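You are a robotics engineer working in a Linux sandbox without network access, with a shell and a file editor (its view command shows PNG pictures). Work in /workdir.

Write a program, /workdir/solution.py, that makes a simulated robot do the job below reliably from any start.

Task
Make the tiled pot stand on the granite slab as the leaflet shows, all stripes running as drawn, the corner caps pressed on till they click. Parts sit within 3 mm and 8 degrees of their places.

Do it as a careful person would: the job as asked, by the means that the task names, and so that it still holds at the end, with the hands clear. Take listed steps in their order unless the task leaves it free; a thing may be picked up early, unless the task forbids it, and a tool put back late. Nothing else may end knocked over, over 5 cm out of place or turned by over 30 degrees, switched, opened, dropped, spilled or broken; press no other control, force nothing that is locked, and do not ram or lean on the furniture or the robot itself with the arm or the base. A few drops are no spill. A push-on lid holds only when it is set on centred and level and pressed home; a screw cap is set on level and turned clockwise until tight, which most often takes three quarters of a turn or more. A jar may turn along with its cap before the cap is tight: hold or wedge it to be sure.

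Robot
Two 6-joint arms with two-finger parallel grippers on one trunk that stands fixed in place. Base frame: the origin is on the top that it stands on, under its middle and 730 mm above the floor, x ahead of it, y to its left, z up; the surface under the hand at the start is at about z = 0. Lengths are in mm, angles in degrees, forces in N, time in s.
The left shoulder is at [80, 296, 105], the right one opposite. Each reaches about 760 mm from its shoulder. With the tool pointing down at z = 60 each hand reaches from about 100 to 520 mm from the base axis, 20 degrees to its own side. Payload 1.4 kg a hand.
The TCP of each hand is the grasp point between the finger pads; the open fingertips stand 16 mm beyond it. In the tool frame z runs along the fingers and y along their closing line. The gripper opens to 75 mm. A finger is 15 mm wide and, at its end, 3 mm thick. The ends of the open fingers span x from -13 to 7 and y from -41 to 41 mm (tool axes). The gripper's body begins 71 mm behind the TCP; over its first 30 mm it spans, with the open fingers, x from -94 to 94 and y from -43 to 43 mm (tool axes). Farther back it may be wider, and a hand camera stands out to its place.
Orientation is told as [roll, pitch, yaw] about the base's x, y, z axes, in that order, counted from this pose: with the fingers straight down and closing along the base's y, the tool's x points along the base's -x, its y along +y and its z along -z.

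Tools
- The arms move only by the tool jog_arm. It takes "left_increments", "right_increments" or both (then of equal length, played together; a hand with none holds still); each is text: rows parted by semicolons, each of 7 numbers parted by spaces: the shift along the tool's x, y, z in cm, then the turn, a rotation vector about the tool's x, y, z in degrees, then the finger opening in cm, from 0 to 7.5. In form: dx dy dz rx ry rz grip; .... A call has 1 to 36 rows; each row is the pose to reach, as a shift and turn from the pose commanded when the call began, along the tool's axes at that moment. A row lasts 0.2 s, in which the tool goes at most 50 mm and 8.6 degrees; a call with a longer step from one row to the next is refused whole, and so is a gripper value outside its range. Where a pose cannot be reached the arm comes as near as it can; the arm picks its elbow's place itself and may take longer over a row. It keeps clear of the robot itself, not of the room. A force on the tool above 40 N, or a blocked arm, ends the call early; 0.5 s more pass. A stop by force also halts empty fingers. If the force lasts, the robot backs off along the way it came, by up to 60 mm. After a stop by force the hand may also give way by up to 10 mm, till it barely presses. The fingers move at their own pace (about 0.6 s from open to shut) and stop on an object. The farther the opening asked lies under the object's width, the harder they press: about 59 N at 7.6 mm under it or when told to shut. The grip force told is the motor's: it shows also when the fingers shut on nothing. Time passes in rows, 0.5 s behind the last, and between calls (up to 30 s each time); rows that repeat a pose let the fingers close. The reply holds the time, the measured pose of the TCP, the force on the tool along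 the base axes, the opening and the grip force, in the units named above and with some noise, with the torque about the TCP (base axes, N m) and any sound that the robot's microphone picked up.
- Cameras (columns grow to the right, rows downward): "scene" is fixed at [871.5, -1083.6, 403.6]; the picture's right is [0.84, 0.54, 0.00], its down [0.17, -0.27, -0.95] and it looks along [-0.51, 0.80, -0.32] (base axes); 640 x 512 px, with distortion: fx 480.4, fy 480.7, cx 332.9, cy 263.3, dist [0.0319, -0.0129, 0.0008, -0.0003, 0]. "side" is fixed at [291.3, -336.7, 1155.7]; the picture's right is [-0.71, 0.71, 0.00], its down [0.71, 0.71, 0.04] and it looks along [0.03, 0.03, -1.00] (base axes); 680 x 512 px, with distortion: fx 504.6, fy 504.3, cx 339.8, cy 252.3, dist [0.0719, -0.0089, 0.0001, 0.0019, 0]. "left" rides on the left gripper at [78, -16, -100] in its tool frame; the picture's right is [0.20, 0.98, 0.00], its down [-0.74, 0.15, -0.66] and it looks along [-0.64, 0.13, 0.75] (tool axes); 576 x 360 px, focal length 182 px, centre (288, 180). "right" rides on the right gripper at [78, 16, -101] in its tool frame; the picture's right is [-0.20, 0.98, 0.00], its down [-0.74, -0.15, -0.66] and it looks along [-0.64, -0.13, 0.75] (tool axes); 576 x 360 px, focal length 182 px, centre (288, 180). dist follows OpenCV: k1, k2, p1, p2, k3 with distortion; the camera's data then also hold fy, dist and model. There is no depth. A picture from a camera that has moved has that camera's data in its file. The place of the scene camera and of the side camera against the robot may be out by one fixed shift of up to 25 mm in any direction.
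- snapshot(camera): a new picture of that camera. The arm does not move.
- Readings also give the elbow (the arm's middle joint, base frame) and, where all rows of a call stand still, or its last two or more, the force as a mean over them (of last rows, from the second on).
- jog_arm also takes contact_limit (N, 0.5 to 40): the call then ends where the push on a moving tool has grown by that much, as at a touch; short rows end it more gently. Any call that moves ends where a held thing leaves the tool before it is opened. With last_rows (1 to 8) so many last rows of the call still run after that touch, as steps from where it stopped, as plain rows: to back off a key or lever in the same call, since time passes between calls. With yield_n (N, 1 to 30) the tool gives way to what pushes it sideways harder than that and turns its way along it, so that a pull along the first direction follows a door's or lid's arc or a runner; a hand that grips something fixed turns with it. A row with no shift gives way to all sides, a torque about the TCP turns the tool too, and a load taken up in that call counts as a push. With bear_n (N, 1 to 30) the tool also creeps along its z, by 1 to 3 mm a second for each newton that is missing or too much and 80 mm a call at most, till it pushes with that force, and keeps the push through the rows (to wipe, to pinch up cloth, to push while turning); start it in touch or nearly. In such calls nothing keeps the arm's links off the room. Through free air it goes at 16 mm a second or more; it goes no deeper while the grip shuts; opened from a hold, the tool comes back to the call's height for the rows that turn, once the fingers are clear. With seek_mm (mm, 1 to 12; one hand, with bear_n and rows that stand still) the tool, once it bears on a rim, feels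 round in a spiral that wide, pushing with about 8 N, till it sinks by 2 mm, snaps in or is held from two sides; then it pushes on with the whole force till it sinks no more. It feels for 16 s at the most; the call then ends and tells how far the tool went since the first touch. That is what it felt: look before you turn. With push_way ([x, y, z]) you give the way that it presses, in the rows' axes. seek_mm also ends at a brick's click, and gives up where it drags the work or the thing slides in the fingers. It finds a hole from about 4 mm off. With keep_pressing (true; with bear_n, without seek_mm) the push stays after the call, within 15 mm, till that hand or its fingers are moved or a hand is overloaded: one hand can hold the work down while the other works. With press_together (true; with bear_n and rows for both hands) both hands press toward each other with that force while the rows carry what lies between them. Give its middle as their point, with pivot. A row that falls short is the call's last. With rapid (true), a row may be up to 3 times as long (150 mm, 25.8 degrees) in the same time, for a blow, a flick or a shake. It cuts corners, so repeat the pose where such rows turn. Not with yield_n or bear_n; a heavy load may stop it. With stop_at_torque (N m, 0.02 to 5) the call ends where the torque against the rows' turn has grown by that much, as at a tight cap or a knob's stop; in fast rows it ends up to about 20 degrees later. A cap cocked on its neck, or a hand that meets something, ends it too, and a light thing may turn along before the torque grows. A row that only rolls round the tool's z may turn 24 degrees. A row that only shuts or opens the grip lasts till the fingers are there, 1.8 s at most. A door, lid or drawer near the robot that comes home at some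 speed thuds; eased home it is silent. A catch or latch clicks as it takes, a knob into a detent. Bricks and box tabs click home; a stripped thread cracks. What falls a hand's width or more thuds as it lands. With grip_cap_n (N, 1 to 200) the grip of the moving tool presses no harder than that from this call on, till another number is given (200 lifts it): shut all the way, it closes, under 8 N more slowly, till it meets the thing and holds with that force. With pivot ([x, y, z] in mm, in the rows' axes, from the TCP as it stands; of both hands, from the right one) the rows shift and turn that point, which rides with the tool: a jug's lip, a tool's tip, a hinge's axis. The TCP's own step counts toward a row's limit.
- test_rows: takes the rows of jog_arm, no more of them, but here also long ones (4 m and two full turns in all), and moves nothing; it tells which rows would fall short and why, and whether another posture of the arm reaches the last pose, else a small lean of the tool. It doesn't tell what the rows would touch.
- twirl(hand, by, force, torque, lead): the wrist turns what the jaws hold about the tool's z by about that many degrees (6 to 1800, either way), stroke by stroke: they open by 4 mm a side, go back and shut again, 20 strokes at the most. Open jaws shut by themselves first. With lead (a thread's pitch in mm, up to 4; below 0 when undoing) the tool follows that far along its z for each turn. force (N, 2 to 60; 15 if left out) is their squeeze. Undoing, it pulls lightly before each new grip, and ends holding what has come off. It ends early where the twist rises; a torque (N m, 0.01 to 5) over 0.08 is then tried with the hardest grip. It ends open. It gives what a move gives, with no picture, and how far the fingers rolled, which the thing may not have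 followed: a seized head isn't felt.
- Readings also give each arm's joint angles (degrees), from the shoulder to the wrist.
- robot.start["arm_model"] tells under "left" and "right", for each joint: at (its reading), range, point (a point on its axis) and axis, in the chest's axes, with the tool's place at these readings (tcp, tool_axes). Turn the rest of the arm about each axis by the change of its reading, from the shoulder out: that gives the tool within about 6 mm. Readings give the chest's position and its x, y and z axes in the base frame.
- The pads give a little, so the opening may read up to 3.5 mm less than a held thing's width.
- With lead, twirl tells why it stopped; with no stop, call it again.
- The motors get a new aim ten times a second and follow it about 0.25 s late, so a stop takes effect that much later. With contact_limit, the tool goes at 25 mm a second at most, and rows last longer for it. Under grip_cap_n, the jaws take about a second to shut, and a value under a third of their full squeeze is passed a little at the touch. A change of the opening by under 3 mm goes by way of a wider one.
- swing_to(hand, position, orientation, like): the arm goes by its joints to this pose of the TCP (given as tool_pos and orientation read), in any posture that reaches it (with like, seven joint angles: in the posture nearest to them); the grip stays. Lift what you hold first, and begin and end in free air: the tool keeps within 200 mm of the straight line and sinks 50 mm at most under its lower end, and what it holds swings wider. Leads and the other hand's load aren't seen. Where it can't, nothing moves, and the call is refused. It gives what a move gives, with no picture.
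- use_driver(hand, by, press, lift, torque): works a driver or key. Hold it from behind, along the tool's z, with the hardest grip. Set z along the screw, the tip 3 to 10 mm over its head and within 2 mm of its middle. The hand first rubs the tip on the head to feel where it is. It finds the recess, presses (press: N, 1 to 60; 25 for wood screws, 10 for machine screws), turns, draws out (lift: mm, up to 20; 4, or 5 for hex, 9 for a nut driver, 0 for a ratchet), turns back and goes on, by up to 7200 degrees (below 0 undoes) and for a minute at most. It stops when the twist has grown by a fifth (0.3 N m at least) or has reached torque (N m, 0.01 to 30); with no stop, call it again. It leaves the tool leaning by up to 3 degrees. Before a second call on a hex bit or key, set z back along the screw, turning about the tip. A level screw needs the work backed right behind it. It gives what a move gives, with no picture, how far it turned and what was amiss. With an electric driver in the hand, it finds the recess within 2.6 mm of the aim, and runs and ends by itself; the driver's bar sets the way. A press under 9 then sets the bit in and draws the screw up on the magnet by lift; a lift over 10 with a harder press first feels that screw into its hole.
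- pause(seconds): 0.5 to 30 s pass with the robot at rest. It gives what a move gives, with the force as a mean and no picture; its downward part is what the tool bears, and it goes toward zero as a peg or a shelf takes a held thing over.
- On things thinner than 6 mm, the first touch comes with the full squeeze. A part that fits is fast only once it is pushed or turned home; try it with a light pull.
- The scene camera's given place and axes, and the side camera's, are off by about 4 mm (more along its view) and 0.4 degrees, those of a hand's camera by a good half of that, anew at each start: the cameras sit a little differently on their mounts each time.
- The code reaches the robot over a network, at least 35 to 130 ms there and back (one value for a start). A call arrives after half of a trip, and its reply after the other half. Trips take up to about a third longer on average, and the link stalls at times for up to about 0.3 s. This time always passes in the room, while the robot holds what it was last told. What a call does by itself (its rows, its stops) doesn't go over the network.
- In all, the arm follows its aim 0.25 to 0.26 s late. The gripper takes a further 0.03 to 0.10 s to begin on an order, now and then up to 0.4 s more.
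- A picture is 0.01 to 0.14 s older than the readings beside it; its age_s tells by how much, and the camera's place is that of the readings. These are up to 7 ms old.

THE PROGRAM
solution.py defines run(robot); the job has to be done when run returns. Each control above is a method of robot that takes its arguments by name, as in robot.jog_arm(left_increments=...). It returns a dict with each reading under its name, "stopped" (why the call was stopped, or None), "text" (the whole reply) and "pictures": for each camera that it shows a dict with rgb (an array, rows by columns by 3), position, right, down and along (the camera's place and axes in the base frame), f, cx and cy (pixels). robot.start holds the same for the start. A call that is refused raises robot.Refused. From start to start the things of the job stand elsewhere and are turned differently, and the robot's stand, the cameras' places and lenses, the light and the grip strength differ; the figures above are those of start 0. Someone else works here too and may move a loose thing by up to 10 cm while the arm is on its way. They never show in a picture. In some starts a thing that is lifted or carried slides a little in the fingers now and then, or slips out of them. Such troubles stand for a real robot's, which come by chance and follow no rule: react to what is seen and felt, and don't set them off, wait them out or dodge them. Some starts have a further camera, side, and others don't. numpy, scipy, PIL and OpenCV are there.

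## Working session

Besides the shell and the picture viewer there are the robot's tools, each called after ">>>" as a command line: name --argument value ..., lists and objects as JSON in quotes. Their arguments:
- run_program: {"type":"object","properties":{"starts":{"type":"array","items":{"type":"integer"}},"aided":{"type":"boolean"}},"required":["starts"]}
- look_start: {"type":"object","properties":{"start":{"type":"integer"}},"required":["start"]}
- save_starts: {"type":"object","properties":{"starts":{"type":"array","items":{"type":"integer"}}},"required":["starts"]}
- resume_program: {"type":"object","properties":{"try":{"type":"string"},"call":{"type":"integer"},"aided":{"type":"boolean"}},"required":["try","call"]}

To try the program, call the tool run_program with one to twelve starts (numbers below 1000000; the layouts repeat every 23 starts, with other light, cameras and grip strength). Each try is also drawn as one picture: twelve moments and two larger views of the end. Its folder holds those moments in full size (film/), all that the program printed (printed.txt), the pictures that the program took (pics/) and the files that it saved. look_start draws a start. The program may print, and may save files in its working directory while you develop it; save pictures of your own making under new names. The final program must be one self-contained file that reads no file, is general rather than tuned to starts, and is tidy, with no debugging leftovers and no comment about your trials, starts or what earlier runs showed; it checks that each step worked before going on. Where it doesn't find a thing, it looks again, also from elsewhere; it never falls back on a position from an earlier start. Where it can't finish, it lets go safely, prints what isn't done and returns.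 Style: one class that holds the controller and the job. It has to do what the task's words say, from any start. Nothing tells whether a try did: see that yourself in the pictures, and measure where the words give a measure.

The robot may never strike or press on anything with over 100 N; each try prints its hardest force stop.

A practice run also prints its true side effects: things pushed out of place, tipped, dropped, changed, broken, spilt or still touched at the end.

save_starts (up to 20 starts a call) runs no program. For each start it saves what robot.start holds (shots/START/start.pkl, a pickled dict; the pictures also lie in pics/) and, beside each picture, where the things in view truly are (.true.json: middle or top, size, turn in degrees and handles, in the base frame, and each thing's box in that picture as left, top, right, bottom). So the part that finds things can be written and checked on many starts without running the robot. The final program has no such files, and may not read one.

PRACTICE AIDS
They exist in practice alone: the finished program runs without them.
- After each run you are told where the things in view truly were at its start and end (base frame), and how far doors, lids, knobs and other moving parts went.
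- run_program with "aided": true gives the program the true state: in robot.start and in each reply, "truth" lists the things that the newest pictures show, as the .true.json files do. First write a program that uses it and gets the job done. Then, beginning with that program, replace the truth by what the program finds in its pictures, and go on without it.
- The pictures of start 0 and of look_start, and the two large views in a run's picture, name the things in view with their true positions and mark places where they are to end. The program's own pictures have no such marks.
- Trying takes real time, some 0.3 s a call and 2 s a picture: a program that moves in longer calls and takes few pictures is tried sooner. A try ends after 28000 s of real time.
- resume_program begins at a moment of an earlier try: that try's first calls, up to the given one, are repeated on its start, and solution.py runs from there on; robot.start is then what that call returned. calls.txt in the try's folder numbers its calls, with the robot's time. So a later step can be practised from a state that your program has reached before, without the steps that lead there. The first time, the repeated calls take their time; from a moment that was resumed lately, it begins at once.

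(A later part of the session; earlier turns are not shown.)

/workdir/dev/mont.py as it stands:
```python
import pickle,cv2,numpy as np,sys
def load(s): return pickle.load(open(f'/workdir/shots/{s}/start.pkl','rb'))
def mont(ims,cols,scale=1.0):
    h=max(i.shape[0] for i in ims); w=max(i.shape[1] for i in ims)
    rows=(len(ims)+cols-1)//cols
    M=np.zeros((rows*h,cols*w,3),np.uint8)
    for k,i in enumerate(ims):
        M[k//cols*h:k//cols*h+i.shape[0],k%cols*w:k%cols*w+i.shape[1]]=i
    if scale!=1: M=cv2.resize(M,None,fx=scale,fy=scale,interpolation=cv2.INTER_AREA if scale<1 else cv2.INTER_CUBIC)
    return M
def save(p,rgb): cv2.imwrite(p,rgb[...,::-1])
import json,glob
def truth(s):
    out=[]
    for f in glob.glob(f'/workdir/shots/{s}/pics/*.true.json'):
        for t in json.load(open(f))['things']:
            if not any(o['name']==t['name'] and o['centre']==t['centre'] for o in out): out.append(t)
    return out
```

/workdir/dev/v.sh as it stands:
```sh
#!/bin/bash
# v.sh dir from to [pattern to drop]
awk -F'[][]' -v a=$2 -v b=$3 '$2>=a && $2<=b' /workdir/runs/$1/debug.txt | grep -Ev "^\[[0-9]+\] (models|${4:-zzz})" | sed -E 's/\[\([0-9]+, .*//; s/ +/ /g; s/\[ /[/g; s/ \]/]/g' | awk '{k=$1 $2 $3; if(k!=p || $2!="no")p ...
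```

```bash
cd /workdir/dev; ./v.sh 015_start80 330 500 'descend|slab \[|held|opened|closed|JUDGE|MISS|models'; echo; ./v.sh 015_start72 150 420 'descend|slab \[|held|opened|closed|models|pick miss'
```

```text
[338] search grey left 5.93 3
[342] search grey left 4.23 5
[342] shove grey left [784.75 216.95] [-16.85 96.54 0.] 58.00 [-35. 0. 4.87]
[345] part grey [2.61 -0.82 -0.76 -0.1 -0.18 0.35] z -1.47 0.96 0.97
[349] pressed [2.8 -0.1 1.3] [67.86 -28.27 -56.62] [-13.09 91.67 6.03] [-16.85 96.54 0.]
[354] part grey [0.25 -0.03 0.86 0.06 -0.25 -0.17] z -0.61 0.95 0.98
[354] shove grey left [770.13 305.61] [-128.07 -74.18 0.] 58.00 [13. -35.71 4.87]
[358] part grey [-0.89 -0.49 -1.55 -0.18 0.24 -0.04] z -2.16 0.99 0.95
[362] pressed [1.3 -0.4 -0.6] [49.34 65.94 -114.98] [-121.82 -71.68 5.01] [-128.07 -74.18 0.]
[365] part grey [-2.09 4.62 2.18 -0.13 0.26 0.19] z -0.00 0.98 0.94
[365] choose grey left [648.03 233.29] tilt 39.00 58.07
[368] part grey [-0.96 0.31 -0.35 0.35 -0.21 -0.03] z -0.35 0.94 0.97
[371] part grey [-0.03 -1.18 -0.78 0.01 -0.04 0.07] z -1.13 0.93 0.94
[371] pick miss [0.93 0.41 4.02] [0.7 0.1 0.4]
[374] part grey [-0.08 -1.02 -0.29 -0.16 -0.04 0.15] z -1.43 0.93 0.93
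[374] pick miss [-1.6 0.35 0.06] [0.5 0.1 0.1]
[377] spot [150. 480.]
[381] heard crash, thud 4
[382] choose grey left [150.21 477.91] tilt 12.00 3.25
[384] part grey [-0.06 -0.66 -4.03 0.11 0.05 0.99] z -4.03 0.12 0.01
[386] search grey left 8.37 4
[389] search grey left 2.42 4
[391] search grey left 2.42 4
[395] search grey left 1.53 4
[398] search grey left 1.28 4
[400] search grey left 0.67 4
[402] search grey left 0.50 4
[406] search grey right 0.49 4
[406] no route right [-101.18 -10.79 99.59 76.47 85.78 -28.57] [79.87 19.78 82.79 53.38 66. 97.11]
[410] search grey right 0.37 4
[415] search grey left 0.29 5
[419] search grey left 0.36 5
[422] search grey left 0.17 5
[425] search grey left 0.17 5
[428] search grey left 0.12 5
[430] search slab grey 7
[432] search slab grey 10
[432] choose grey left [355.64 181.25] tilt 12.00 -96.11
[434] part grey [-6.41 -2.4 3.15 -1.92 2.01 1.85] z 22.11 0.94 0.96
[434] choose grey left [428.83 193.72] tilt 12.00 -95.66
[436] part grey [-0.37 -0.8 -1.4 -1.94 1.44 -0.2] z 15.64 0.75 0.66
[436] choose grey left [360.95 262.77] tilt 12.00 -95.05
[438] part grey [-0.13 1.08 0.37 -4.17 0.97 1.22] z 8.19 0.14 -0.53
[438] choose grey left [335.92 211.12] tilt 12.00 -45.62
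[440] part grey [-1.57 -1.13 -5.39 -4.4 2.08 -0.57] z 17.70 0.62 0.71
[442] part grey [-2.15 -1.39 1.08 1.35 1.99 0.51] z 17.14 0.52 0.59
[442] choose grey left [284.12 207.01] tilt 12.00 -95.84
[445] part grey [2.28 -3.29 4.55 -1.83 1.65 2.47] z 21.81 0.19 -0.46
[445] choose grey left [293.65 189.91] tilt 0.00 -93.66
[447] part grey [5.71 -5.81 -2.07 0.24 1.02 4.89] z 9.80 0.15 0.61
[447] choose grey left [359.85 257.37] tilt 0.00 -93.62
[449] part grey [-4.98 -4.84 1.04 2.11 3.3 7.53] z 13.22 0.23 0.58
[451] search grey left 31.99 12
[453] search grey left 18.62 12
[455] search grey left 11.69 12
[458] search grey left 4.04 13
[460] search grey left 2.84 13
[462] search grey left 2.80 13
[465] search grey left 2.12 13
[467] search grey left 1.29 13
[471] search grey left 1.22 13
[474] search grey left 1.15 14
[478] search grey left 0.55 14
[480] search grey left 0.51 14
[485] search grey right 0.34 14
[490] search grey left 0.23 14
[492] search slab grey 16
[492] Traceback (most recent call last):
[494] cpu 234.77 rss 472

[154] MISS cap 0 [-4.12 -5.63 20.57 0.33 1.25 -1.33] [1.3 0.2 -0.1]
[157] MISS cap 1 [0.62 0.49 13.76 0.3 0.43 -0.07] [0.4 -0.2 -0.3]
[160] MISS cap 2 [2.47 -0.78 -0.17 -0.76 -0.8 -0.07] [0.2 -0.3 2.1]
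[165] JUDGE cap [1.68 -0.36 -0.17 -0.04 -0.24 0.] 1.00 1.00 True
[168] part cap [1.42 1.52 -1.75 0.68 -1.37 -0.] z 14.25 1.00 1.00
[170] pressed [2.1 0.7 2.4] [0.09 -9.25 7.04] [11.02 1.38 -3.45] (0, 0, 0)
[175] part cap [0.29 2.88 -2.51 0.7 0.24 0.] z 13.49 0.88 1.00
[177] pressed [0.7 1.6 10.] [0.03 0.2 -1.22] [-0.11 -0.17 1.22] (0, 0, 0)
[182] part cap [1.45 -0.82 -1. 0.16 1.95 -0.] z 15.00 0.98 1.00
[183] pressed [-0.7 1.3 10.1] [0.32 -0.51 1.11] [0.55 -0.25 -1.11] (0, 0, 0)
[187] part cap [0.19 -0.31 -0.63 -0.6 -0.17 0.] z 13.62 1.00 1.00
[189] pressed [1.3 -0.7 3.6] [-0.35 -10.47 13.98] [14.44 2.28 -9.56] (0, 0, 0)
[194] part cap [0.29 0.19 -0.04 -0.49 -0.17 -0.] z 13.45 0.96 1.00
[196] pressed [-0.5 0.9 13.3] [0.94 0.02 -0.36] [0.68 -0.65 0.36] (0, 0, 0)
[201] part cap [-0.49 -0.68 0.38 0.89 3.13 0.02] z 15.39 0.82 1.00
[202] pressed [-1.9 2.4 15.1] [0.84 -0.74 2.25] [0.84 -0.73 -2.25] (0, 0, 0)
[203] shove cap right [729.17 -421.95] [-145.9 -24.84 0.] 46.00 [20.68 3.65 4.51]
[206] part cap [2.66 0.16 -1.51 0.04 -0.14 0.] z -2.65 1.00 1.00
[209] pressed [2. -0.7 0.3] [25.78 93.59 -104.37] [-140.24 -24.95 5.18] [-145.9 -24.84 0.]
[212] part cap [-1.64 3.13 1.37 -0. -0. -0.] z -1.29 0.96 1.00
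[212] choose cap right [595.15 -441.67] tilt 31.00 7.23
[215] part cap [-0.75 -3.32 -1.98 0.02 0.1 -0.] z -3.28 0.84 1.00
[218] part cap [1.29 2.93 -0.73 0.02 0.03 -0.] z -4.00 0.80 1.00
[221] part cap [-0.12 -0.21 -0.09 -0.08 -0.03 0.] z -4.10 0.80 1.00
[224] part cap [-0.08 0.58 -0.07 0.05 0.04 -0.] z -4.17 0.78 1.00
[227] part cap [-0.13 -0.29 0.13 -0.06 0.01 -0.] z -4.04 0.80 1.00
[227] choose cap right [595.36 -441.98] tilt 31.00 7.31
[232] part cap [-0.56 -2.25 0.32 0.04 -0.08 0.] z -3.72 0.88 1.00
[235] part cap [1.55 2.81 -0.55 0.01 0.06 -0.] z -4.26 0.84 1.00
[238] part cap [-0.06 -0.01 -0.27 -0.02 -0.02 0.] z -4.53 0.82 1.00
[241] part cap [0.22 0.13 -0.14 0.02 -0.05 0.] z -4.67 0.82 1.00
[244] part cap [0.46 -0.05 -0.16 -0.02 0.02 -0.] z -4.82 0.84 1.00
[244] choose cap right [596.98 -441.36] tilt 31.00 7.36
[249] part cap [-2.16 -0.6 1.82 0.07 0.1 -0.] z -3.00 0.82 1.00
[252] part cap [0.86 -2.54 -0.31 -0.09 0.01 -0.] z -3.32 0.80 1.00
[255] part cap [0.37 0.3 -0.06 0.01 -0.11 0.] z -3.38 0.82 1.00
[258] part cap [-0.08 -0.33 -0.4 -0.02 0.03 -0.] z -3.78 0.84 1.00
[264] MISS cap 0 [2.71 0.77 30.7 0.54 0.28 -0.29] [1.5 0. -0.6]
[266] MISS cap 1 [-5.91 0.7 7.08 -0.27 1.57 0.06] [-1.5 -0.8 3.7]
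[268] MISS cap 2 [-6.94 -0.82 6.81 -0.31 1.22 0.19] [-4.8 -0.7 15.]
[270] MISS cap 3 [-4.4 -0.17 7.89 -0.62 1.4 0.31] [-5.7 -0.5 16.4]
[271] heard snap 3
[272] slab sought None
[272] MISS cap 4 [-0.47 0.48 -0.05 -0.33 1.17 -0.07] [-3.2 0. 12.9]
[273] stopped right None []
[274] slab sought None
[274] MISS cap 5 [-0.57 0.23 -0.02 -1.21 1.09 -0.02] [-3.4 -2.1 6.6]
[275] heard pop 2
[278] MISS cap 6 [-4.26 0.2 7.83 -1.13 1.08 0.52] [-4.8 -0.2 16.2]
[279] stopped right stopped in row 3 (right hand): it sank and bears again, or is held from two sides; the commanded pose is now the measured one []
[280] slab sought None
[280] MISS cap 7 [-0.54 0.79 1.49 -1.45 0.08 0.05] [1. -0.2 0.2]
[283] JUDGE cap [1.16 -0.95 -0.17 -0.05 -0.1 0.] 1.00 1.00 True
[286] part cap [-0.99 -0.69 -1.1 0.5 0.72 0.] z 14.90 0.96 1.00
[287] heard snap 3
[287] pressed [-3. 1.7 15.1] [-1.35 7.24 0.38] [-6.82 -2.79 -0.38] (0, 0, 0)
[291] part cap [-1.93 -2.24 -1.61 0.05 -1.39 -0.] z 14.39 1.00 1.00
[292] heard snap 4
[293] pressed [-1.8 0. 8.8] [0.31 1.78 1.27] [-1.18 -0.47 -1.81] (0, 0, 0)
[295] choose strip right [398.86 -395.72] tilt 0.00 3.23
[297] part strip [-0.37 2.2 0.72 0.22 -0.01 -0.05] z -0.60 1.00 1.00
[299] part strip [1.84 -1. -0.5 -0.33 0.05 0.41] z -1.11 0.97 1.00
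[301] part strip [-0.01 -0.02 -0.12 0.17 0.22 0.11] z -1.22 0.93 0.99
[305] MISS strip 0 [-2.58 -1.69 30.29 0.49 -0.33 -0.53] [1.3 -1.3 0.1]
[307] MISS strip 1 [2.62 -0.41 10.64 0.14 -0.75 0.17] [0.6 -0.2 -0.1]
[309] MISS strip 2 [0.82 -0.85 6.56 -0.18 0.12 -0.05] [1.6 -2.1 6.7]
[311] MISS strip 3 [0.51 0.5 1.92 0.01 0.11 0.13] [1.4 -0.7 5.]
[314] JUDGE strip [0.19 -0.57 0.13 -0.02 0.31 0.1] 0.85 0.99 True
[314] choose strip right [631.42 -329.62] tilt 31.00 6.92
[317] part strip [0.98 -0.07 -0.51 0.09 0.06 0.25] z -2.75 1.00 0.99
[320] part strip [1.99 3.1 1.21 0.1 0.14 0.32] z -1.53 0.94 0.96
[326] MISS strip 0 [-3.35 1.84 27.62 0.56 1.03 0.67] [1.5 0.4 0.2]
[328] MISS strip 1 [-1.37 0.37 10.22 0.09 0.67 -0.16] [0.2 -1.1 1.]
[330] MISS strip 2 [0.87 0.55 4.16 -0.12 -0.05 0.02] [-0.9 -1.9 7.2]
[333] JUDGE strip [-0.25 -0.65 0.24 0.01 0.16 0.09] 0.82 0.69 True
[333] choose strip right [691.41 -363.29] tilt 39.00 58.28
[336] part strip [1.51 -2.58 3.76 0.16 0.25 -3.86] z 0.98 0.08 0.00
[336] choose strip right [663.85 -400.89] tilt 31.00 10.06
[339] part strip [0.55 -0.94 2.03 0.1 0.43 -0.15] z -0.71 0.96 1.00
[342] part strip [-1.9 -0.04 -1.62 0.17 -0.35 0.28] z -2.34 0.28 0.70
[342] choose strip right [658.67 -396.31] tilt 31.00 8.05
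[349] part strip [2. -0.96 0.16 0.05 -0.2 0.1] z -0.97 0.99 1.00
[352] part strip [-1.8 1.14 -0.71 -0.06 -0.07 0.05] z -1.68 0.93 1.00
[358] MISS strip 0 [-4.3 -1.74 23.51 1.04 1.58 -0.67] [0.8 -0.6 -1.]
[360] slab sought None
[360] MISS strip 1 [-0.28 0.78 8.58 0.07 0.08 -0.26] [2.3 -0.7 0.]
[362] slab sought None
[362] MISS strip 2 [1.18 0.01 5.12 -0.37 0.04 -0.01] [-1.6 -2. 8.]
[364] slab sought None
[364] MISS strip 3 [-0.5 0.26 8.92 -0.31 0.27 -0.14] [-1.5 -1.9 10.8]
[366] slab sought None
[366] MISS strip 4 [2.45 0.16 5.53 -0.36 -0.47 0.32] [-0.6 -0.8 8.3]
[367] stopped right None []
[368] slab sought None
[368] MISS strip 5 [2.37 -3.25 4.35 -1.6 -3.87 -2.27] [-3.3 -0.9 5.4]
[372] slab sought None
[372] MISS strip 6 [-2.51 1.32 8.94 -0.1 0.37 -0.22] [-0.6 -1.8 10.7]
[373] stopped right None []
[374] slab sought None
[374] MISS strip 7 [0.4 1.28 10.54 -2.27 -4.64 0.93] [-1.2 -1.6 4.6]
[381] MISS strip 0 [0.1 -2.6 32.02 -1.3 1.77 2.56] [1.2 0.3 -0.1]
[384] MISS strip 1 [-0.18 0.49 12.72 0.29 -0.14 -0.82] [0.3 0.5 1.]
[387] MISS strip 2 [-2.41 -1.07 8.53 -0.48 -1.81 0.27] [1.1 1.3 7.4]
[390] MISS strip 3 [3.06 -0.07 7.69 -0.11 -2.29 -0.79] [-0.5 0.8 4.7]
[393] MISS strip 4 [1.29 -0.02 8.01 -0.31 -2.08 0.01] [0.5 0.5 6.]
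[394] stopped right None []
[395] slab sought None
[403] MISS strip 0 [3.81 1.33 39.24 -0.83 0.57 1.02] [0.8 -0.6 0.3]
[405] MISS strip 1 [-3.14 -0.59 12.4 0.22 0.38 -0.42] [1.5 0.5 1.2]
[407] slab sought None
[407] MISS strip 2 [1.03 -2.14 7.04 -0.44 -0.84 -0.71] [-1.6 -2.7 5.1]
[409] slab sought None
[409] MISS strip 3 [1.94 -0.08 5.96 -0.64 -0.71 -0.05] [-1.3 -1.7 7.1]
[411] slab sought None
[411] MISS strip 4 [-1.61 -0.31 8.83 -0.41 0.32 -0.48] [-1.9 -2.2 12.6]
[412] stopped right None []
[413] slab sought None
[413] MISS strip 5 [-4.84 -1.55 8.88 -3.56 0.78 -0.3] [0. 3. 5.5]
[417] slab sought None
[417] MISS strip 6 [0.39 0.84 7.2 0.18 0.54 -1.13] [-3.4 -1.6 11.6]
[418] stopped right None []
[419] slab sought None
[419] MISS strip 7 [1.39 -0.97 6.41 -3.1 -2.6 -0.77] [-2.6 -3.5 5.6]
```

```bash
cd /workdir/dev; ./v.sh 015_start72 420 730 'descend|slab \[|held|opened|closed|models|pick miss|part (grey|cream|centre)|MISS (grey|cream|centre)|JUDGE (grey|cream|centre)'; ./v.sh 015_start80 370 386 zzz; cat off.py shw.py
```

```text
[422] spot [240. -390.]
[428] choose strip right [238.17 -391.39] tilt 12.00 5.49
[430] part strip [1.72 1.49 -0.66 -0.15 -0.13 -0.1] z -0.66 0.99 1.00
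[432] part strip [0.43 -0.02 0.74 -0.28 0.06 0.12] z 0.08 1.00 0.99
[437] MISS strip 0 [0.22 1.6 36.69 -1.01 -0.4 -0.61] [-1.6 -2.4 -1.]
[440] MISS strip 1 [0.4 0.1 12.29 0.31 0.14 -0.14] [0.2 0. 0.1]
[443] MISS strip 2 [0.45 -0.47 3.73 -0.03 0.62 0.22] [1.4 0.7 6.3]
[448] JUDGE strip [0.98 -1.53 0.34 0.01 0.08 -0.17] 0.75 0.94 True
[451] search strip right 35.17 9
[454] search strip right 13.09 9
[456] search strip right 5.00 9
[459] search strip right 3.48 10
[459] choose strip right [532.34 -328.31] tilt 12.00 7.73
[462] part strip [0.79 -0.09 -0.52 -0.06 0.02 0.21] z -2.10 1.00 1.00
[465] part strip [-0.31 -0.44 0.05 -0.21 -0.02 0.1] z -2.05 0.85 0.99
[468] part strip [-0.03 -0.33 -0.09 0.14 0.11 -0.07] z -2.15 0.92 1.00
[471] part strip [0.31 0.27 0.01 -0.01 -0.05 0.02] z -2.13 0.96 1.00
[477] MISS strip 0 [-5.33 -0.32 26.2 0.6 1.46 -1.09] [2.6 0.2 -0.2]
[480] MISS strip 1 [0.72 0.71 10.18 0.1 -0.24 0.16] [0.8 0. 0.4]
[483] MISS strip 2 [-0.18 0.33 3.04 0.06 0.34 -0.15] [1.7 0. 5.3]
[488] JUDGE strip [0.01 -0.51 0.08 -0.02 0.06 -0.08] 0.81 0.76 True
[488] choose centre right [374.59 163.05] tilt 31.00 6.30
[517] choose grey right [261.58 -71.51] tilt 0.00 3.20
[524] LOST grey 40.30 [274.5 -66.3 75.8]
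[524] stopped right stopped in row 3 (right hand): the held thing left the tool; the commanded pose is now the measured one []
[524] follow short [38.01 -20.06 26.13 -7.42 -0.76 -38.17]
[527] choose grey right [264.12 -69.34] tilt 0.00 3.28
[543] choose grey right [146.94 -11.89] tilt 12.00 3.82
[565] choose grey right [267.72 57.83] tilt 12.00 4.22
[587] choose grey left [294.98 267.85] tilt 0.00 52.35
[598] spot [180. 60.]
[603] choose grey right [181.07 63.41] tilt 12.00 6.00
[619] slab sought None
[622] choose cream right [290.82 -248.61] tilt 0.00 2.83
[641] choose cream right [348.06 -45.43] tilt 12.00 3.68
[658] choose cream right [109.25 -192.56] tilt 24.00 6.13
[675] choose cream left [181.56 249.51] tilt 0.00 52.13
[685] spot [180. 60.]
[690] choose cream right [180.98 65.25] tilt 12.00 4.83
[716] JUDGE strip [0.38 0.27 0. -0. 0.19 -0.16] 0.96 0.90 True
[716] JUDGE strip [-0.12 -0.13 0.32 0.09 -0.05 -0.04] 0.92 0.82 True
[716] JUDGE strip [7.66 4.09 -2.26 0.22 -0.08 0.51] 0.63 0.04 False
[716] judge free strip [2.16 0.08 -6.99 6.42 0.23 0.21] 0.66 0.04
[716] JUDGE strip [-2.16 0.81 -0.11 -0.19 0.06 -0.12] 0.77 0.50 True
[716] judge free cream [-0.15 1.85 0.95 0.15 -0.27 0.19] 0.92 0.96
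[718] JUDGE strip [6.98 3.79 -1.41 -0.02 -0.17 0.24] 0.72 0.06 False
[718] judge free strip [2.06 0.5 -5.62 -2.74 -0.89 0.61] 0.75 0.05
[720] JUDGE strip [0.15 -1.26 1.3 -0.24 0.23 0.17] 0.73 0.00 True
[722] cpu 135.90 rss 440
[370] descend [-0.01 -0.15 0.77 0.2 -0.35 -0.03] [0.17 0.71 0.22 0.6 0.66 0.45] [0.7 0.1 0.4]
[371] part grey [-0.03 -1.18 -0.78 0.01 -0.04 0.07] z -1.13 0.93 0.94
[371] pick miss [0.93 0.41 4.02] [0.7 0.1 0.4]
[373] descend [0.15 0.15 0.12 0.18 0.31 0.29] [0.17 0.62 0.68 0.72 0.45 0.43] [0.5 0.1 0.1]
[374] part grey [-0.08 -1.02 -0.29 -0.16 -0.04 0.15] z -1.43 0.93 0.93
[374] pick miss [-1.6 0.35 0.06] [0.5 0.1 0.1]
[375] closed 46.70
[377] spot [150. 480.]
[379] held [0.35 0.33 -0.01 0.06 -0. 0.01] 0.98 [-0.34 0.1 1. -0.13 -0.15 -0.18] 0.96 0.92
[380] descend [-0.32 -0.07 0.06 0.25 -0.33 -0.67] [0.26 0.71 0.75 0.83 0.64 0.61] [-2.5 -2.1 8.4]
[381] heard crash, thud 4
[381] opened 55.90
[382] choose grey left [150.21 477.91] tilt 12.00 3.25
[384] part grey [-0.06 -0.66 -4.03 0.11 0.05 0.99] z -4.03 0.12 0.01
[386] search grey left 8.37 4
# offline helpers: from off import *
import glob,pickle,sys,os,time
exec(''.join(open(f).read() for f in sorted(glob.glob('/workdir/dev/src/*.py')))+open('/workdir/dev/harness.py').read())
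from mont import mont,save,truth
def rundir(t): return sorted(glob.glob(f'/workdir/runs/{t}') or glob.glob(f'/workdir/runs/*_start{t}'))[-1]
def readlog(d,decode=True):
    L=[];f=open(d+'/log.pk','rb')
    while True:
        try: n,k,r=pickle.load(f)
        except Exception: break
        if isinstance(r,dict) and decode:
            for p in r['pictures'].values(): p['rgb']=cv2.imdecode(p['rgb'],1)
        L.append((n,k,r))
    return L
class End(BaseException): pass
class Replay:
    class Refused(Exception): pass
    def __init__(s,d,until=10**9): s.L=readlog(d,False);s.start=s.L[0][2];s.i=0;s.until=until
    def __getattr__(s,n):
        def f(**k):
            s.i+=1;_DBG.n=s.i
            if s.i>=len(s.L) or s.i>s.until: raise End
            m,kk,r=s.L[s.i]
            if m!=n: print('diverged',s.i,m,n);raise End
            if isinstance(r,str): raise s.Refused(r)
            r=dict(r);r['pictures']={c:dict(p,rgb=cv2.imdecode(p['rgb'],1)) for c,p in r['pictures'].items()}
            return r
        return f
def campose(p):
    T=shift(*p['position']);T[:3,:3]=Rotation.from_matrix(np.array([p['right'],p['down'],p['along']]).T).as_matrix();return T
def dots(im,px,c,s=1):
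    for u in px.reshape(-1,2):
        x,y=np.round((u+.5)*s-.5).astype(int)
        if 0<=x<im.shape[1] and 0<=y<im.shape[0]: im[y,x]=c
def state(d,name='end'):
    j=PotStandBuilder.__new__(PotStandBuilder);j.__dict__.update(pickle.load(open(f'{d}/state_{name}.pk','rb')));upgrade(j);return j
import re
KN={'brass corner cap':'cap','walnut edge strip':'strip','brown centre tile':'centre','grey striped tile':'grey','cream striped tile':'cream','granite slab':'slab'}
def world_truth(s,j):
    T=truth(s%23);S=[t for t in T if 'slab' in t['name']][0];A=flat(*S['centre'][:2],S['yaw'])
    A=A@spin(2,90*round((heading(j.slab)-heading(A))/90));M=j.slab@inverse(A)
    return [(KN[t['name']],M@flat(*t['centre'][:2],t['yaw'])) for t in T if t['name'] in KN and 'slab' not in t['name']]
def thaw(j,v):
    v.image=v.image.astype(np.float32);j.situate(v);return v
def pic(L,i): 
    p=list(L[i][2]['pictures'].values())[0]['rgb'];return p if p.ndim==3 else cv2.imdecode(p,1)
def zoom(L,calls,box=(215,110,365,230),s=2.5,cols=3,f='a.png'):
    ims=[]
    for i in calls:
        im=cv2.resize(pic(L,i)[box[1]:box[3],box[0]:box[2]],None,fx=s,fy=s,interpolation=cv2.INTER_CUBIC);cv2.putText(im,str(i),(2,14),0,.5,(0,255,0));ims.append(im)
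    save(f,mont(ims,cols))
def views_of(d,calls=None,j=None):
    """re-creates views from a log; yields (i, name, reply or view)"""
    R=Replay(d);j=j or PotStandBuilder(R);j.robot=R;j.read(R.start)
    for i,(n,k,r) in enumerate(R.L):
        if i==0 or isinstance(r,str): continue
        if n=='snapshot':
            if k['camera'] in SIDES and (calls is None or i in calls): R.i=i-1;yield j,i,j.look(j.arms[k['camera']=='right'])
        elif 'clock' in r: j.read(r)
def states(d): return sorted(int(re.findall(r'_(\d+)\.pk',f)[0]) for f in glob.glob(d+'/state_*.pk') if re.findall(r'_(\d+)\.pk',f))
def at_calls(d,calls):
    """yields (job state before the step, call, view) for snapshot calls"""
    S=states(d)
    for j0,i,v in views_of(d,calls,state(d,'end')):
        j=state(d,max(x for x in S if x<i));arm=j.arms[v.arm.name=='right'];v.held=arm.held;v.arm=arm;j.situate(v)
        yield j,i,v
def overlay(v,fits,box=(188,70,388,230),s=4):
    im=cv2.resize(np.clip(v.image*1.3,0,255).astype(np.uint8),None,fx=s,fy=s,interpolation=cv2.INTER_CUBIC)
    for P,e,met in fits:
        for u,m in zip(project(carry(P,e[:,:3])),met): cv2.circle(im,tuple(np.round((u+.5)*s-.5).astype(int)),1,(0,255,0) if m else (255,0,0),-1)
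    return im[box[1]*s:box[3]*s,box[0]*s:box[2]*s]
from off import *
import off; off.debug=lambda *a:0
# shw.py run:call,call ... -> pictures with the known parts drawn in
ims=[]
for a in sys.argv[1:]:
    t,c=a.split(':');d=rundir(t if '_' in t else f'*_start{t}')
    for j,i,v in at_calls(d,[int(x) for x in c.split(',')]):
        im=np.clip(v.image*1.2,0,255).astype(np.uint8).copy()
        for p in j.parts+j.on_slab():
            px=project(carry(inverse(v.camera)@p.pose,outline(p.kind)+(0,0,11)))
            for u in px: cv2.circle(im,tuple(np.round(u).astype(int)),1,(255,0,0),-1)
        cv2.putText(im,f'{t}:{i} {v.q.round(0)}',(2,14),0,.5,(0,255,0));ims.append(im)
save('a.png',mont(ims,min(3,len(ims))))
```

View /workdir/runs/015_start80/film.png

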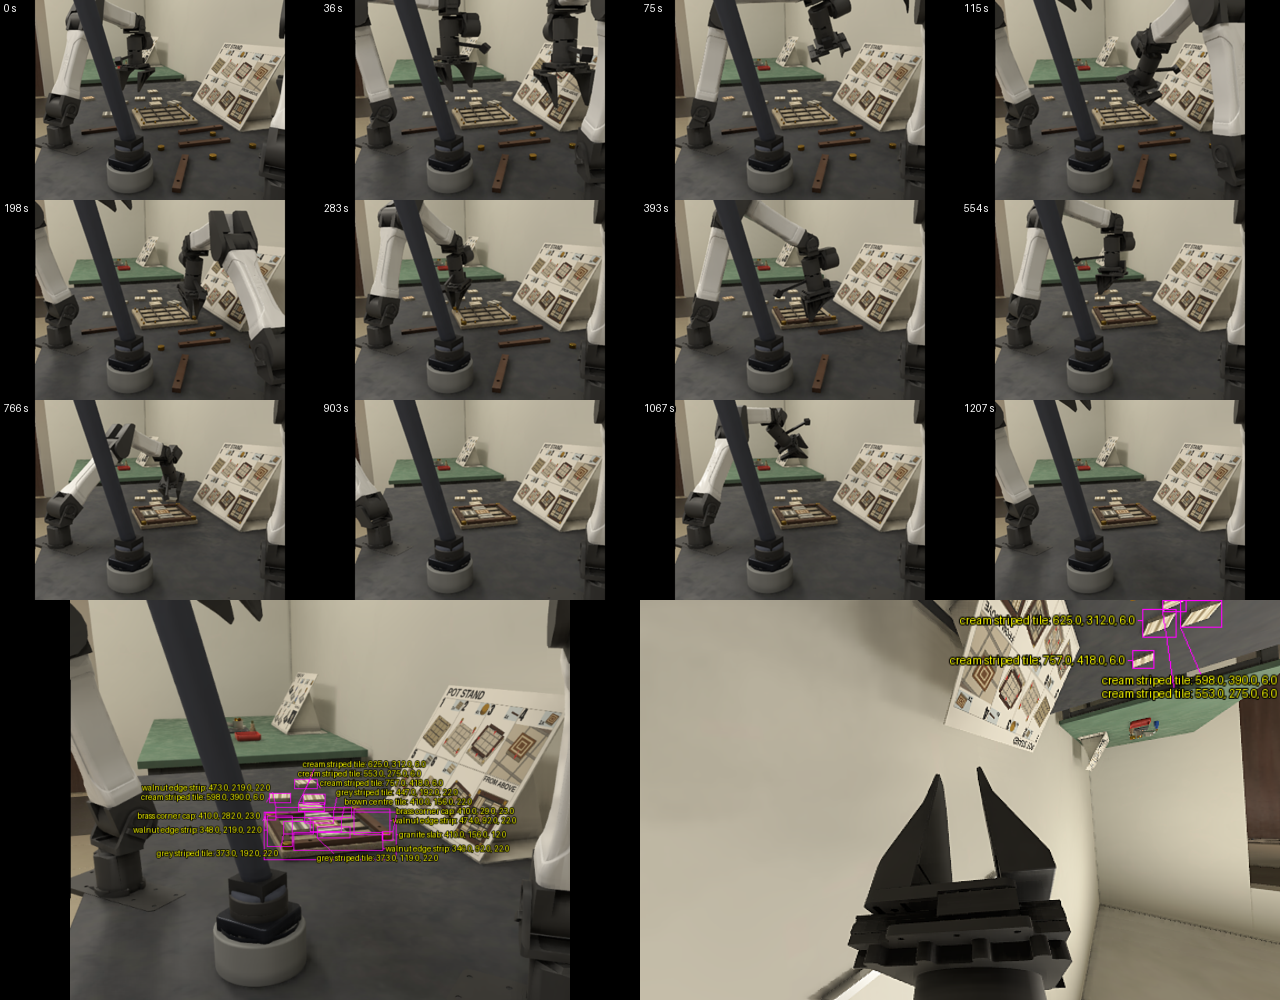

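View /workdir/runs/015_start72/film.png

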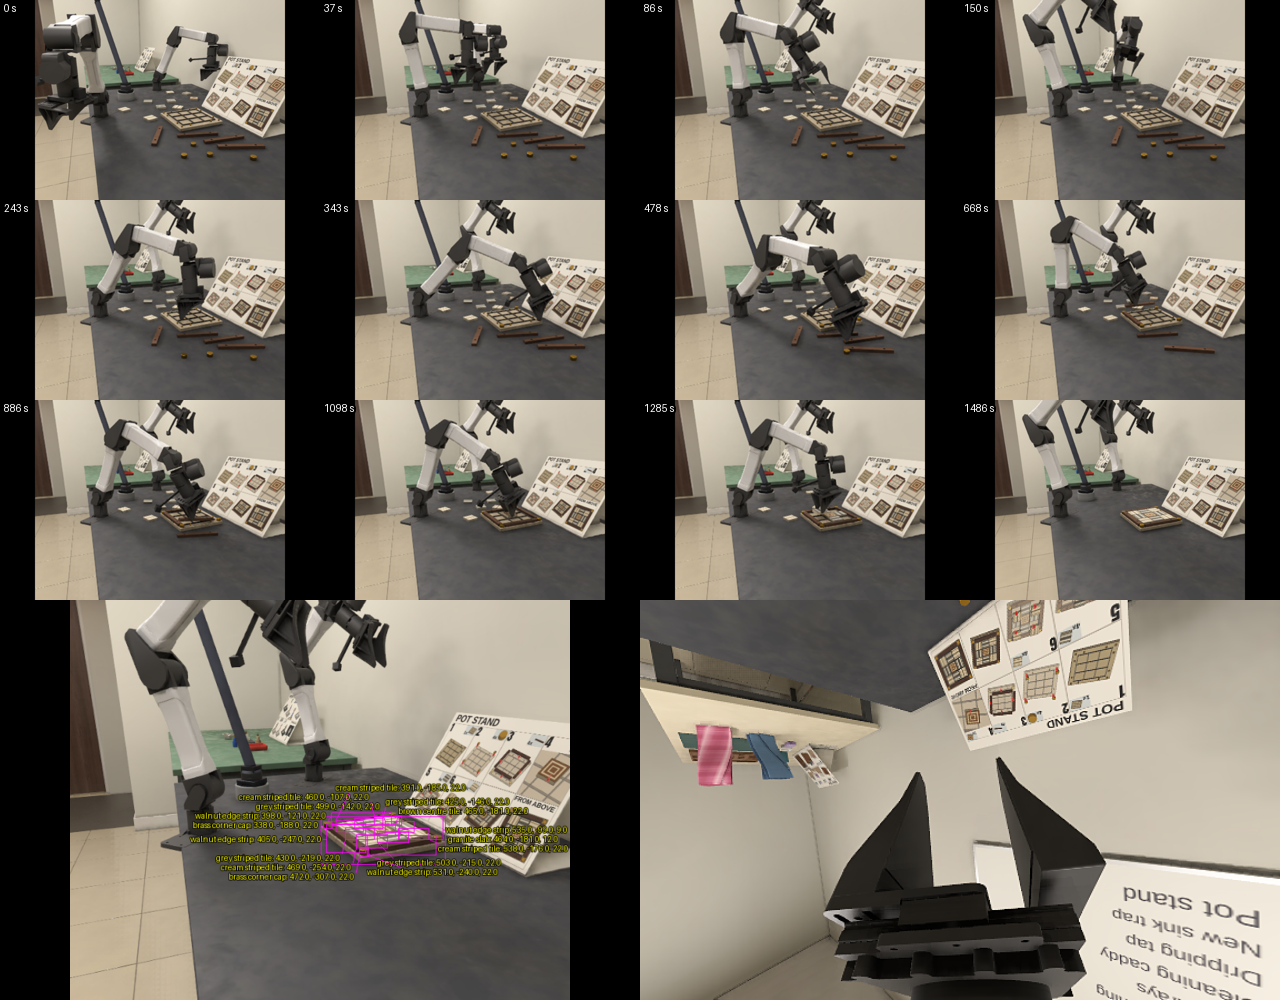

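```bash
cd /workdir/dev; python3 shw.py 015_start72:437,440,443,448,477,488; grep -E "heard|MISS (cream|grey|centre)" ../runs/015_start72/debug.txt | tail -40 | cut -c1-150
```

```text
[115] heard snap 1
[139] heard snap 2
[271] heard snap 3
[275] heard pop 2
[287] heard snap 3
[292] heard snap 4
[508] MISS centre 0 [-1.2   2.66 35.64 -0.44  0.52  0.14] [-1.7  0.2 -0.2]
[510] MISS centre 1 [-2.32 -0.78  7.1   0.33  0.49 -0.29] [-0.6 -0.4 -0.3]
[512] MISS centre 2 [ 0.06  0.76  5.55  0.12 -0.05 -0.25] [-2.5 -1.6  9. ]
[514] MISS centre 3 [ 0.2  -0.18  5.65 -0.08  0.09 -0.14] [-1.  -2.3 10.3]
[536] MISS grey 0 [-1.8  -3.34 32.43  0.9   0.35  0.64] [-0.9 -0.1 -0.9]
[538] MISS grey 1 [ 1.34  0.93  9.7  -0.57 -0.14 -0.29] [-0.7 -0.6 -1. ]
[540] MISS grey 2 [-0.17 -0.63  2.34 -0.   -0.2   0.14] [ 0.9 -2.5  5. ]
[554] MISS grey 0 [-1.92 -7.88 32.36  0.26  0.65  1.11] [-2.5 -0.3 -1.2]
[557] MISS grey 1 [ 2.32  1.34 10.21  0.18 -0.39 -0.32] [-0.7 -0.5 -0.6]
[560] MISS grey 2 [ 0.36 -0.16  1.63 -0.27  0.21 -0.39] [ 1.6 -0.3  6.8]
[576] MISS grey 0 [-5.61  1.92 34.    0.36  0.22  0.91] [-1.4 -0.5 -1.9]
[579] MISS grey 1 [ 1.49 -3.04  6.15 -0.13 -0.18 -0.52] [ 0.4 -1.8  0.1]
[582] MISS grey 2 [-0.01  0.41  2.62 -0.08  0.22 -0.11] [1.1 0.7 5.7]
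[615] MISS grey 0 [ 2.62 -1.71 25.51  0.82  0.07  0.35] [ 1.8  0.9 -0.4]
[617] MISS grey 1 [-0.83  2.49  8.95  0.44 -0.17 -0.53] [0.3 0.3 0. ]
[619] MISS grey 2 [ 0.14 -1.13  2.37 -0.41 -0.17 -0.18] [ 0.8 -0.7  6.7]
[634] MISS cream 0 [-3.76  1.06 32.56  0.27 -0.16  0.68] [-3.1 -0.5 -1.5]
[636] MISS cream 1 [ 0.42 -1.86  8.84 -0.26  0.05 -0.45] [-0.5 -0.5 -0.1]
[638] MISS cream 2 [ 0.29 -0.01  1.16 -0.06 -0.41 -0.31] [ 1.  -0.9  5.4]
[651] MISS cream 0 [ 1.34  7.83 33.82  0.19 -0.32  0.92] [-0.8  0.  -0.6]
[653] MISS cream 1 [-3.32 -0.71  8.58  0.16 -0.08 -0.4 ] [-0.1 -0.2  0.7]
[655] MISS cream 2 [ 0.26  0.31  2.23  0.11  0.08 -0.16] [ 1.4 -0.9  4.1]
[668] MISS cream 0 [ 6.64 -2.05 37.38 -0.93 -2.04  0.23] [ 0.3  0.1 -0.9]
[670] MISS cream 1 [-2.2   2.57 10.1   0.35 -0.58 -0.26] [ 0.1 -0.2 -0.8]
[672] MISS cream 2 [-0.51 -0.52  2.7  -0.15  0.76 -0.19] [-0.1  0.2  3. ]
[703] MISS cream 0 [-1.05 -3.89 32.9   0.58  1.91 -0.05] [-1.2 -0.5 -1.2]
[706] MISS cream 1 [ 1.26  2.7   9.07 -0.31  2.44 -0.04] [ 0.3 -0.1  1.2]
[709] MISS cream 2 [ 1.39 -0.36  2.8   0.18 -4.6  -0.61] [2.2 0.4 8.3]
```

View /workdir/dev/a.png

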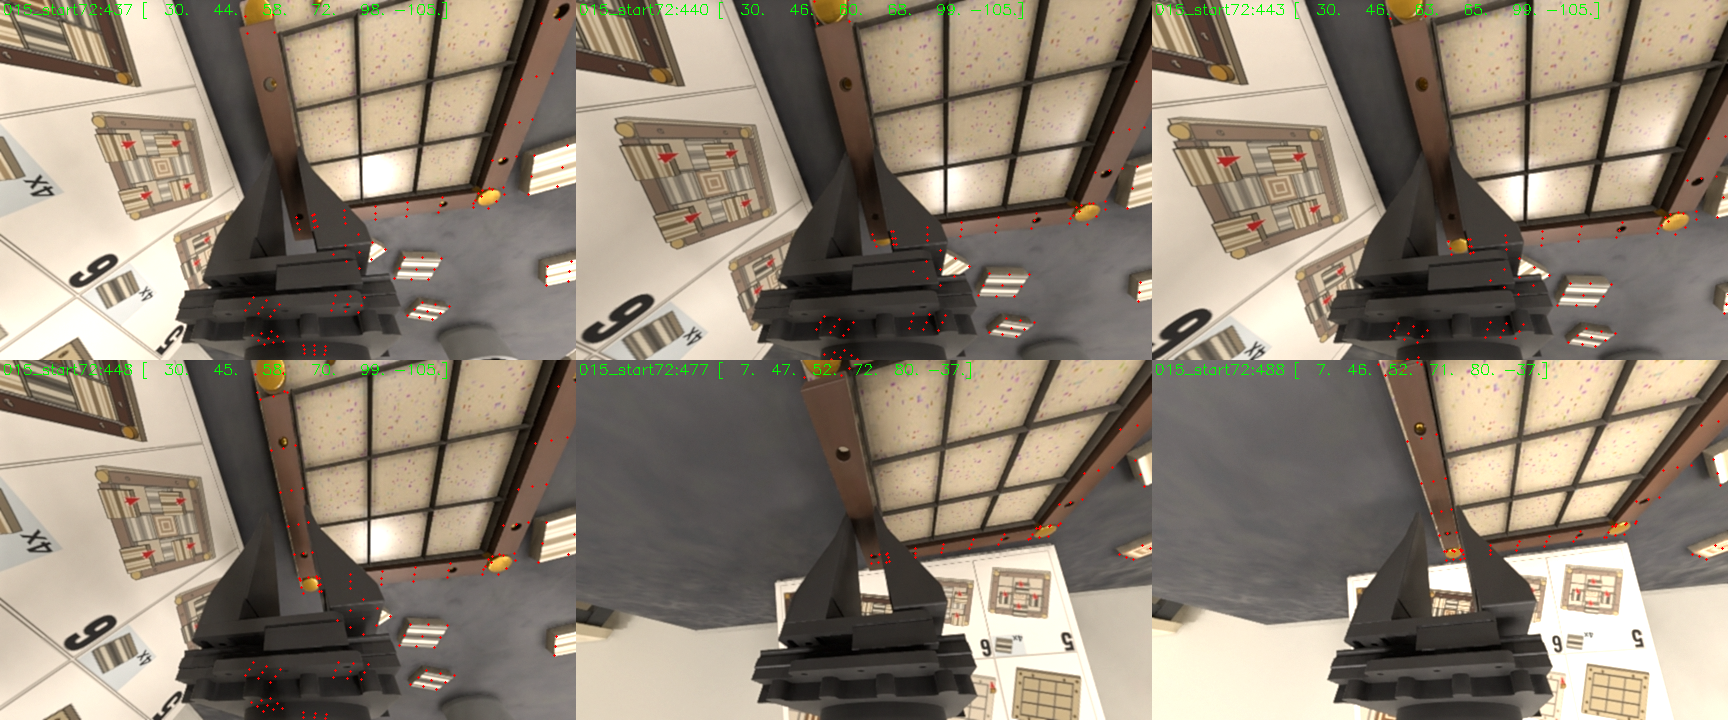

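```bash
cd /workdir/dev; python3 shw.py 015_start72:508,514,536,560,582,619,638,655,672,709,716,720; ./v.sh 015_start72 500 545 'descend|held|opened|closed'
```

```text
[500] part centre [-0.53 0.21 0.24 -0.03 0.14 -0.14] z 1.64 0.94 0.90
[500] pick miss [1.23 -1.27 -2.56] [1.4 1. 0.2]
[503] part centre [-0.19 -0.26 -0.03 -0. 0.03 0.11] z 1.61 0.94 0.88
[503] pick miss [-2.4 -0.02 -2.6] [1. 1.5 -0.7]
[508] slab [0.32 -0.84 -0.75 0.21 -0.02 -0.23] 421 0.82 
[508] MISS centre 0 [-1.2 2.66 35.64 -0.44 0.52 0.14] [-1.7 0.2 -0.2]
[510] slab [0.67 1.76 0.18 -0.02 -0.01 0.3] 459 0.83 
[510] MISS centre 1 [-2.32 -0.78 7.1 0.33 0.49 -0.29] [-0.6 -0.4 -0.3]
[512] slab [-0.16 -0.08 -0.8 -0.02 0.07 -0.04] 455 0.83 
[512] MISS centre 2 [0.06 0.76 5.55 0.12 -0.05 -0.25] [-2.5 -1.6 9.]
[514] slab [0.18 0.2 0.08 0.05 -0.04 0.02] 452 0.83 
[514] MISS centre 3 [0.2 -0.18 5.65 -0.08 0.09 -0.14] [-1. -2.3 10.3]
[517] slab [0.2 -0.36 0.36 0.16 -0.02 -0.07] 510 0.82 
[517] JUDGE centre [-0.64 -0.14 0.36 -0.09 0.02 -0.17] 0.77 0.89 True
[517] choose grey right [261.58 -71.51] tilt 0.00 3.20
[519] part grey [-0.3 0.31 1.47 -0.01 0.12 0.25] z 1.25 0.96 0.98
[521] part grey [0.63 0.79 -0.36 0.1 -0.15 -0.1] z 0.90 0.96 0.95
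[521] pick miss [-0.03 0.95 0.54] [-0.2 -0.3 0.2]
[524] LOST grey 40.30 [274.5 -66.3 75.8]
[524] stopped right stopped in row 3 (right hand): the held thing left the tool; the commanded pose is now the measured one []
[524] follow short [38.01 -20.06 26.13 -7.42 -0.76 -38.17]
[527] choose grey right [264.12 -69.34] tilt 0.00 3.28
[530] part grey [0.35 0.84 -0.31 0.14 -0.01 0.11] z 0.99 0.96 0.98
[532] part grey [0.15 0.23 -0.34 0.12 -0.06 -0.08] z 0.65 0.96 0.94
[532] pick miss [0.91 1.87 0.12] [0.9 1.1 0.2]
[536] slab [-1.65 -0.45 -0.37 0.31 0.06 -0.11] 414 0.82 
[536] MISS grey 0 [-1.8 -3.34 32.43 0.9 0.35 0.64] [-0.9 -0.1 -0.9]
[538] slab [1.57 1.67 0.28 -0.27 -0.03 0.3] 399 0.81 
[538] MISS grey 1 [1.34 0.93 9.7 -0.57 -0.14 -0.29] [-0.7 -0.6 -1.]
[540] slab [0.15 0.18 -0.72 -0.09 0.05 0.02] 398 0.79 
[540] MISS grey 2 [-0.17 -0.63 2.34 -0. -0.2 0.14] [0.9 -2.5 5.]
[543] slab [-0.39 -0.23 0.72 0.22 -0.1 -0.08] 488 0.81 
[543] JUDGE grey [-0.37 0.34 -1.42 0.8 0.69 0.35] 0.93 0.97 True
[543] choose grey right [146.94 -11.89] tilt 12.00 3.82
[545] part grey [2.88 1.79 4.49 0.41 0.17 0.64] z 2.28 0.96 0.98
```

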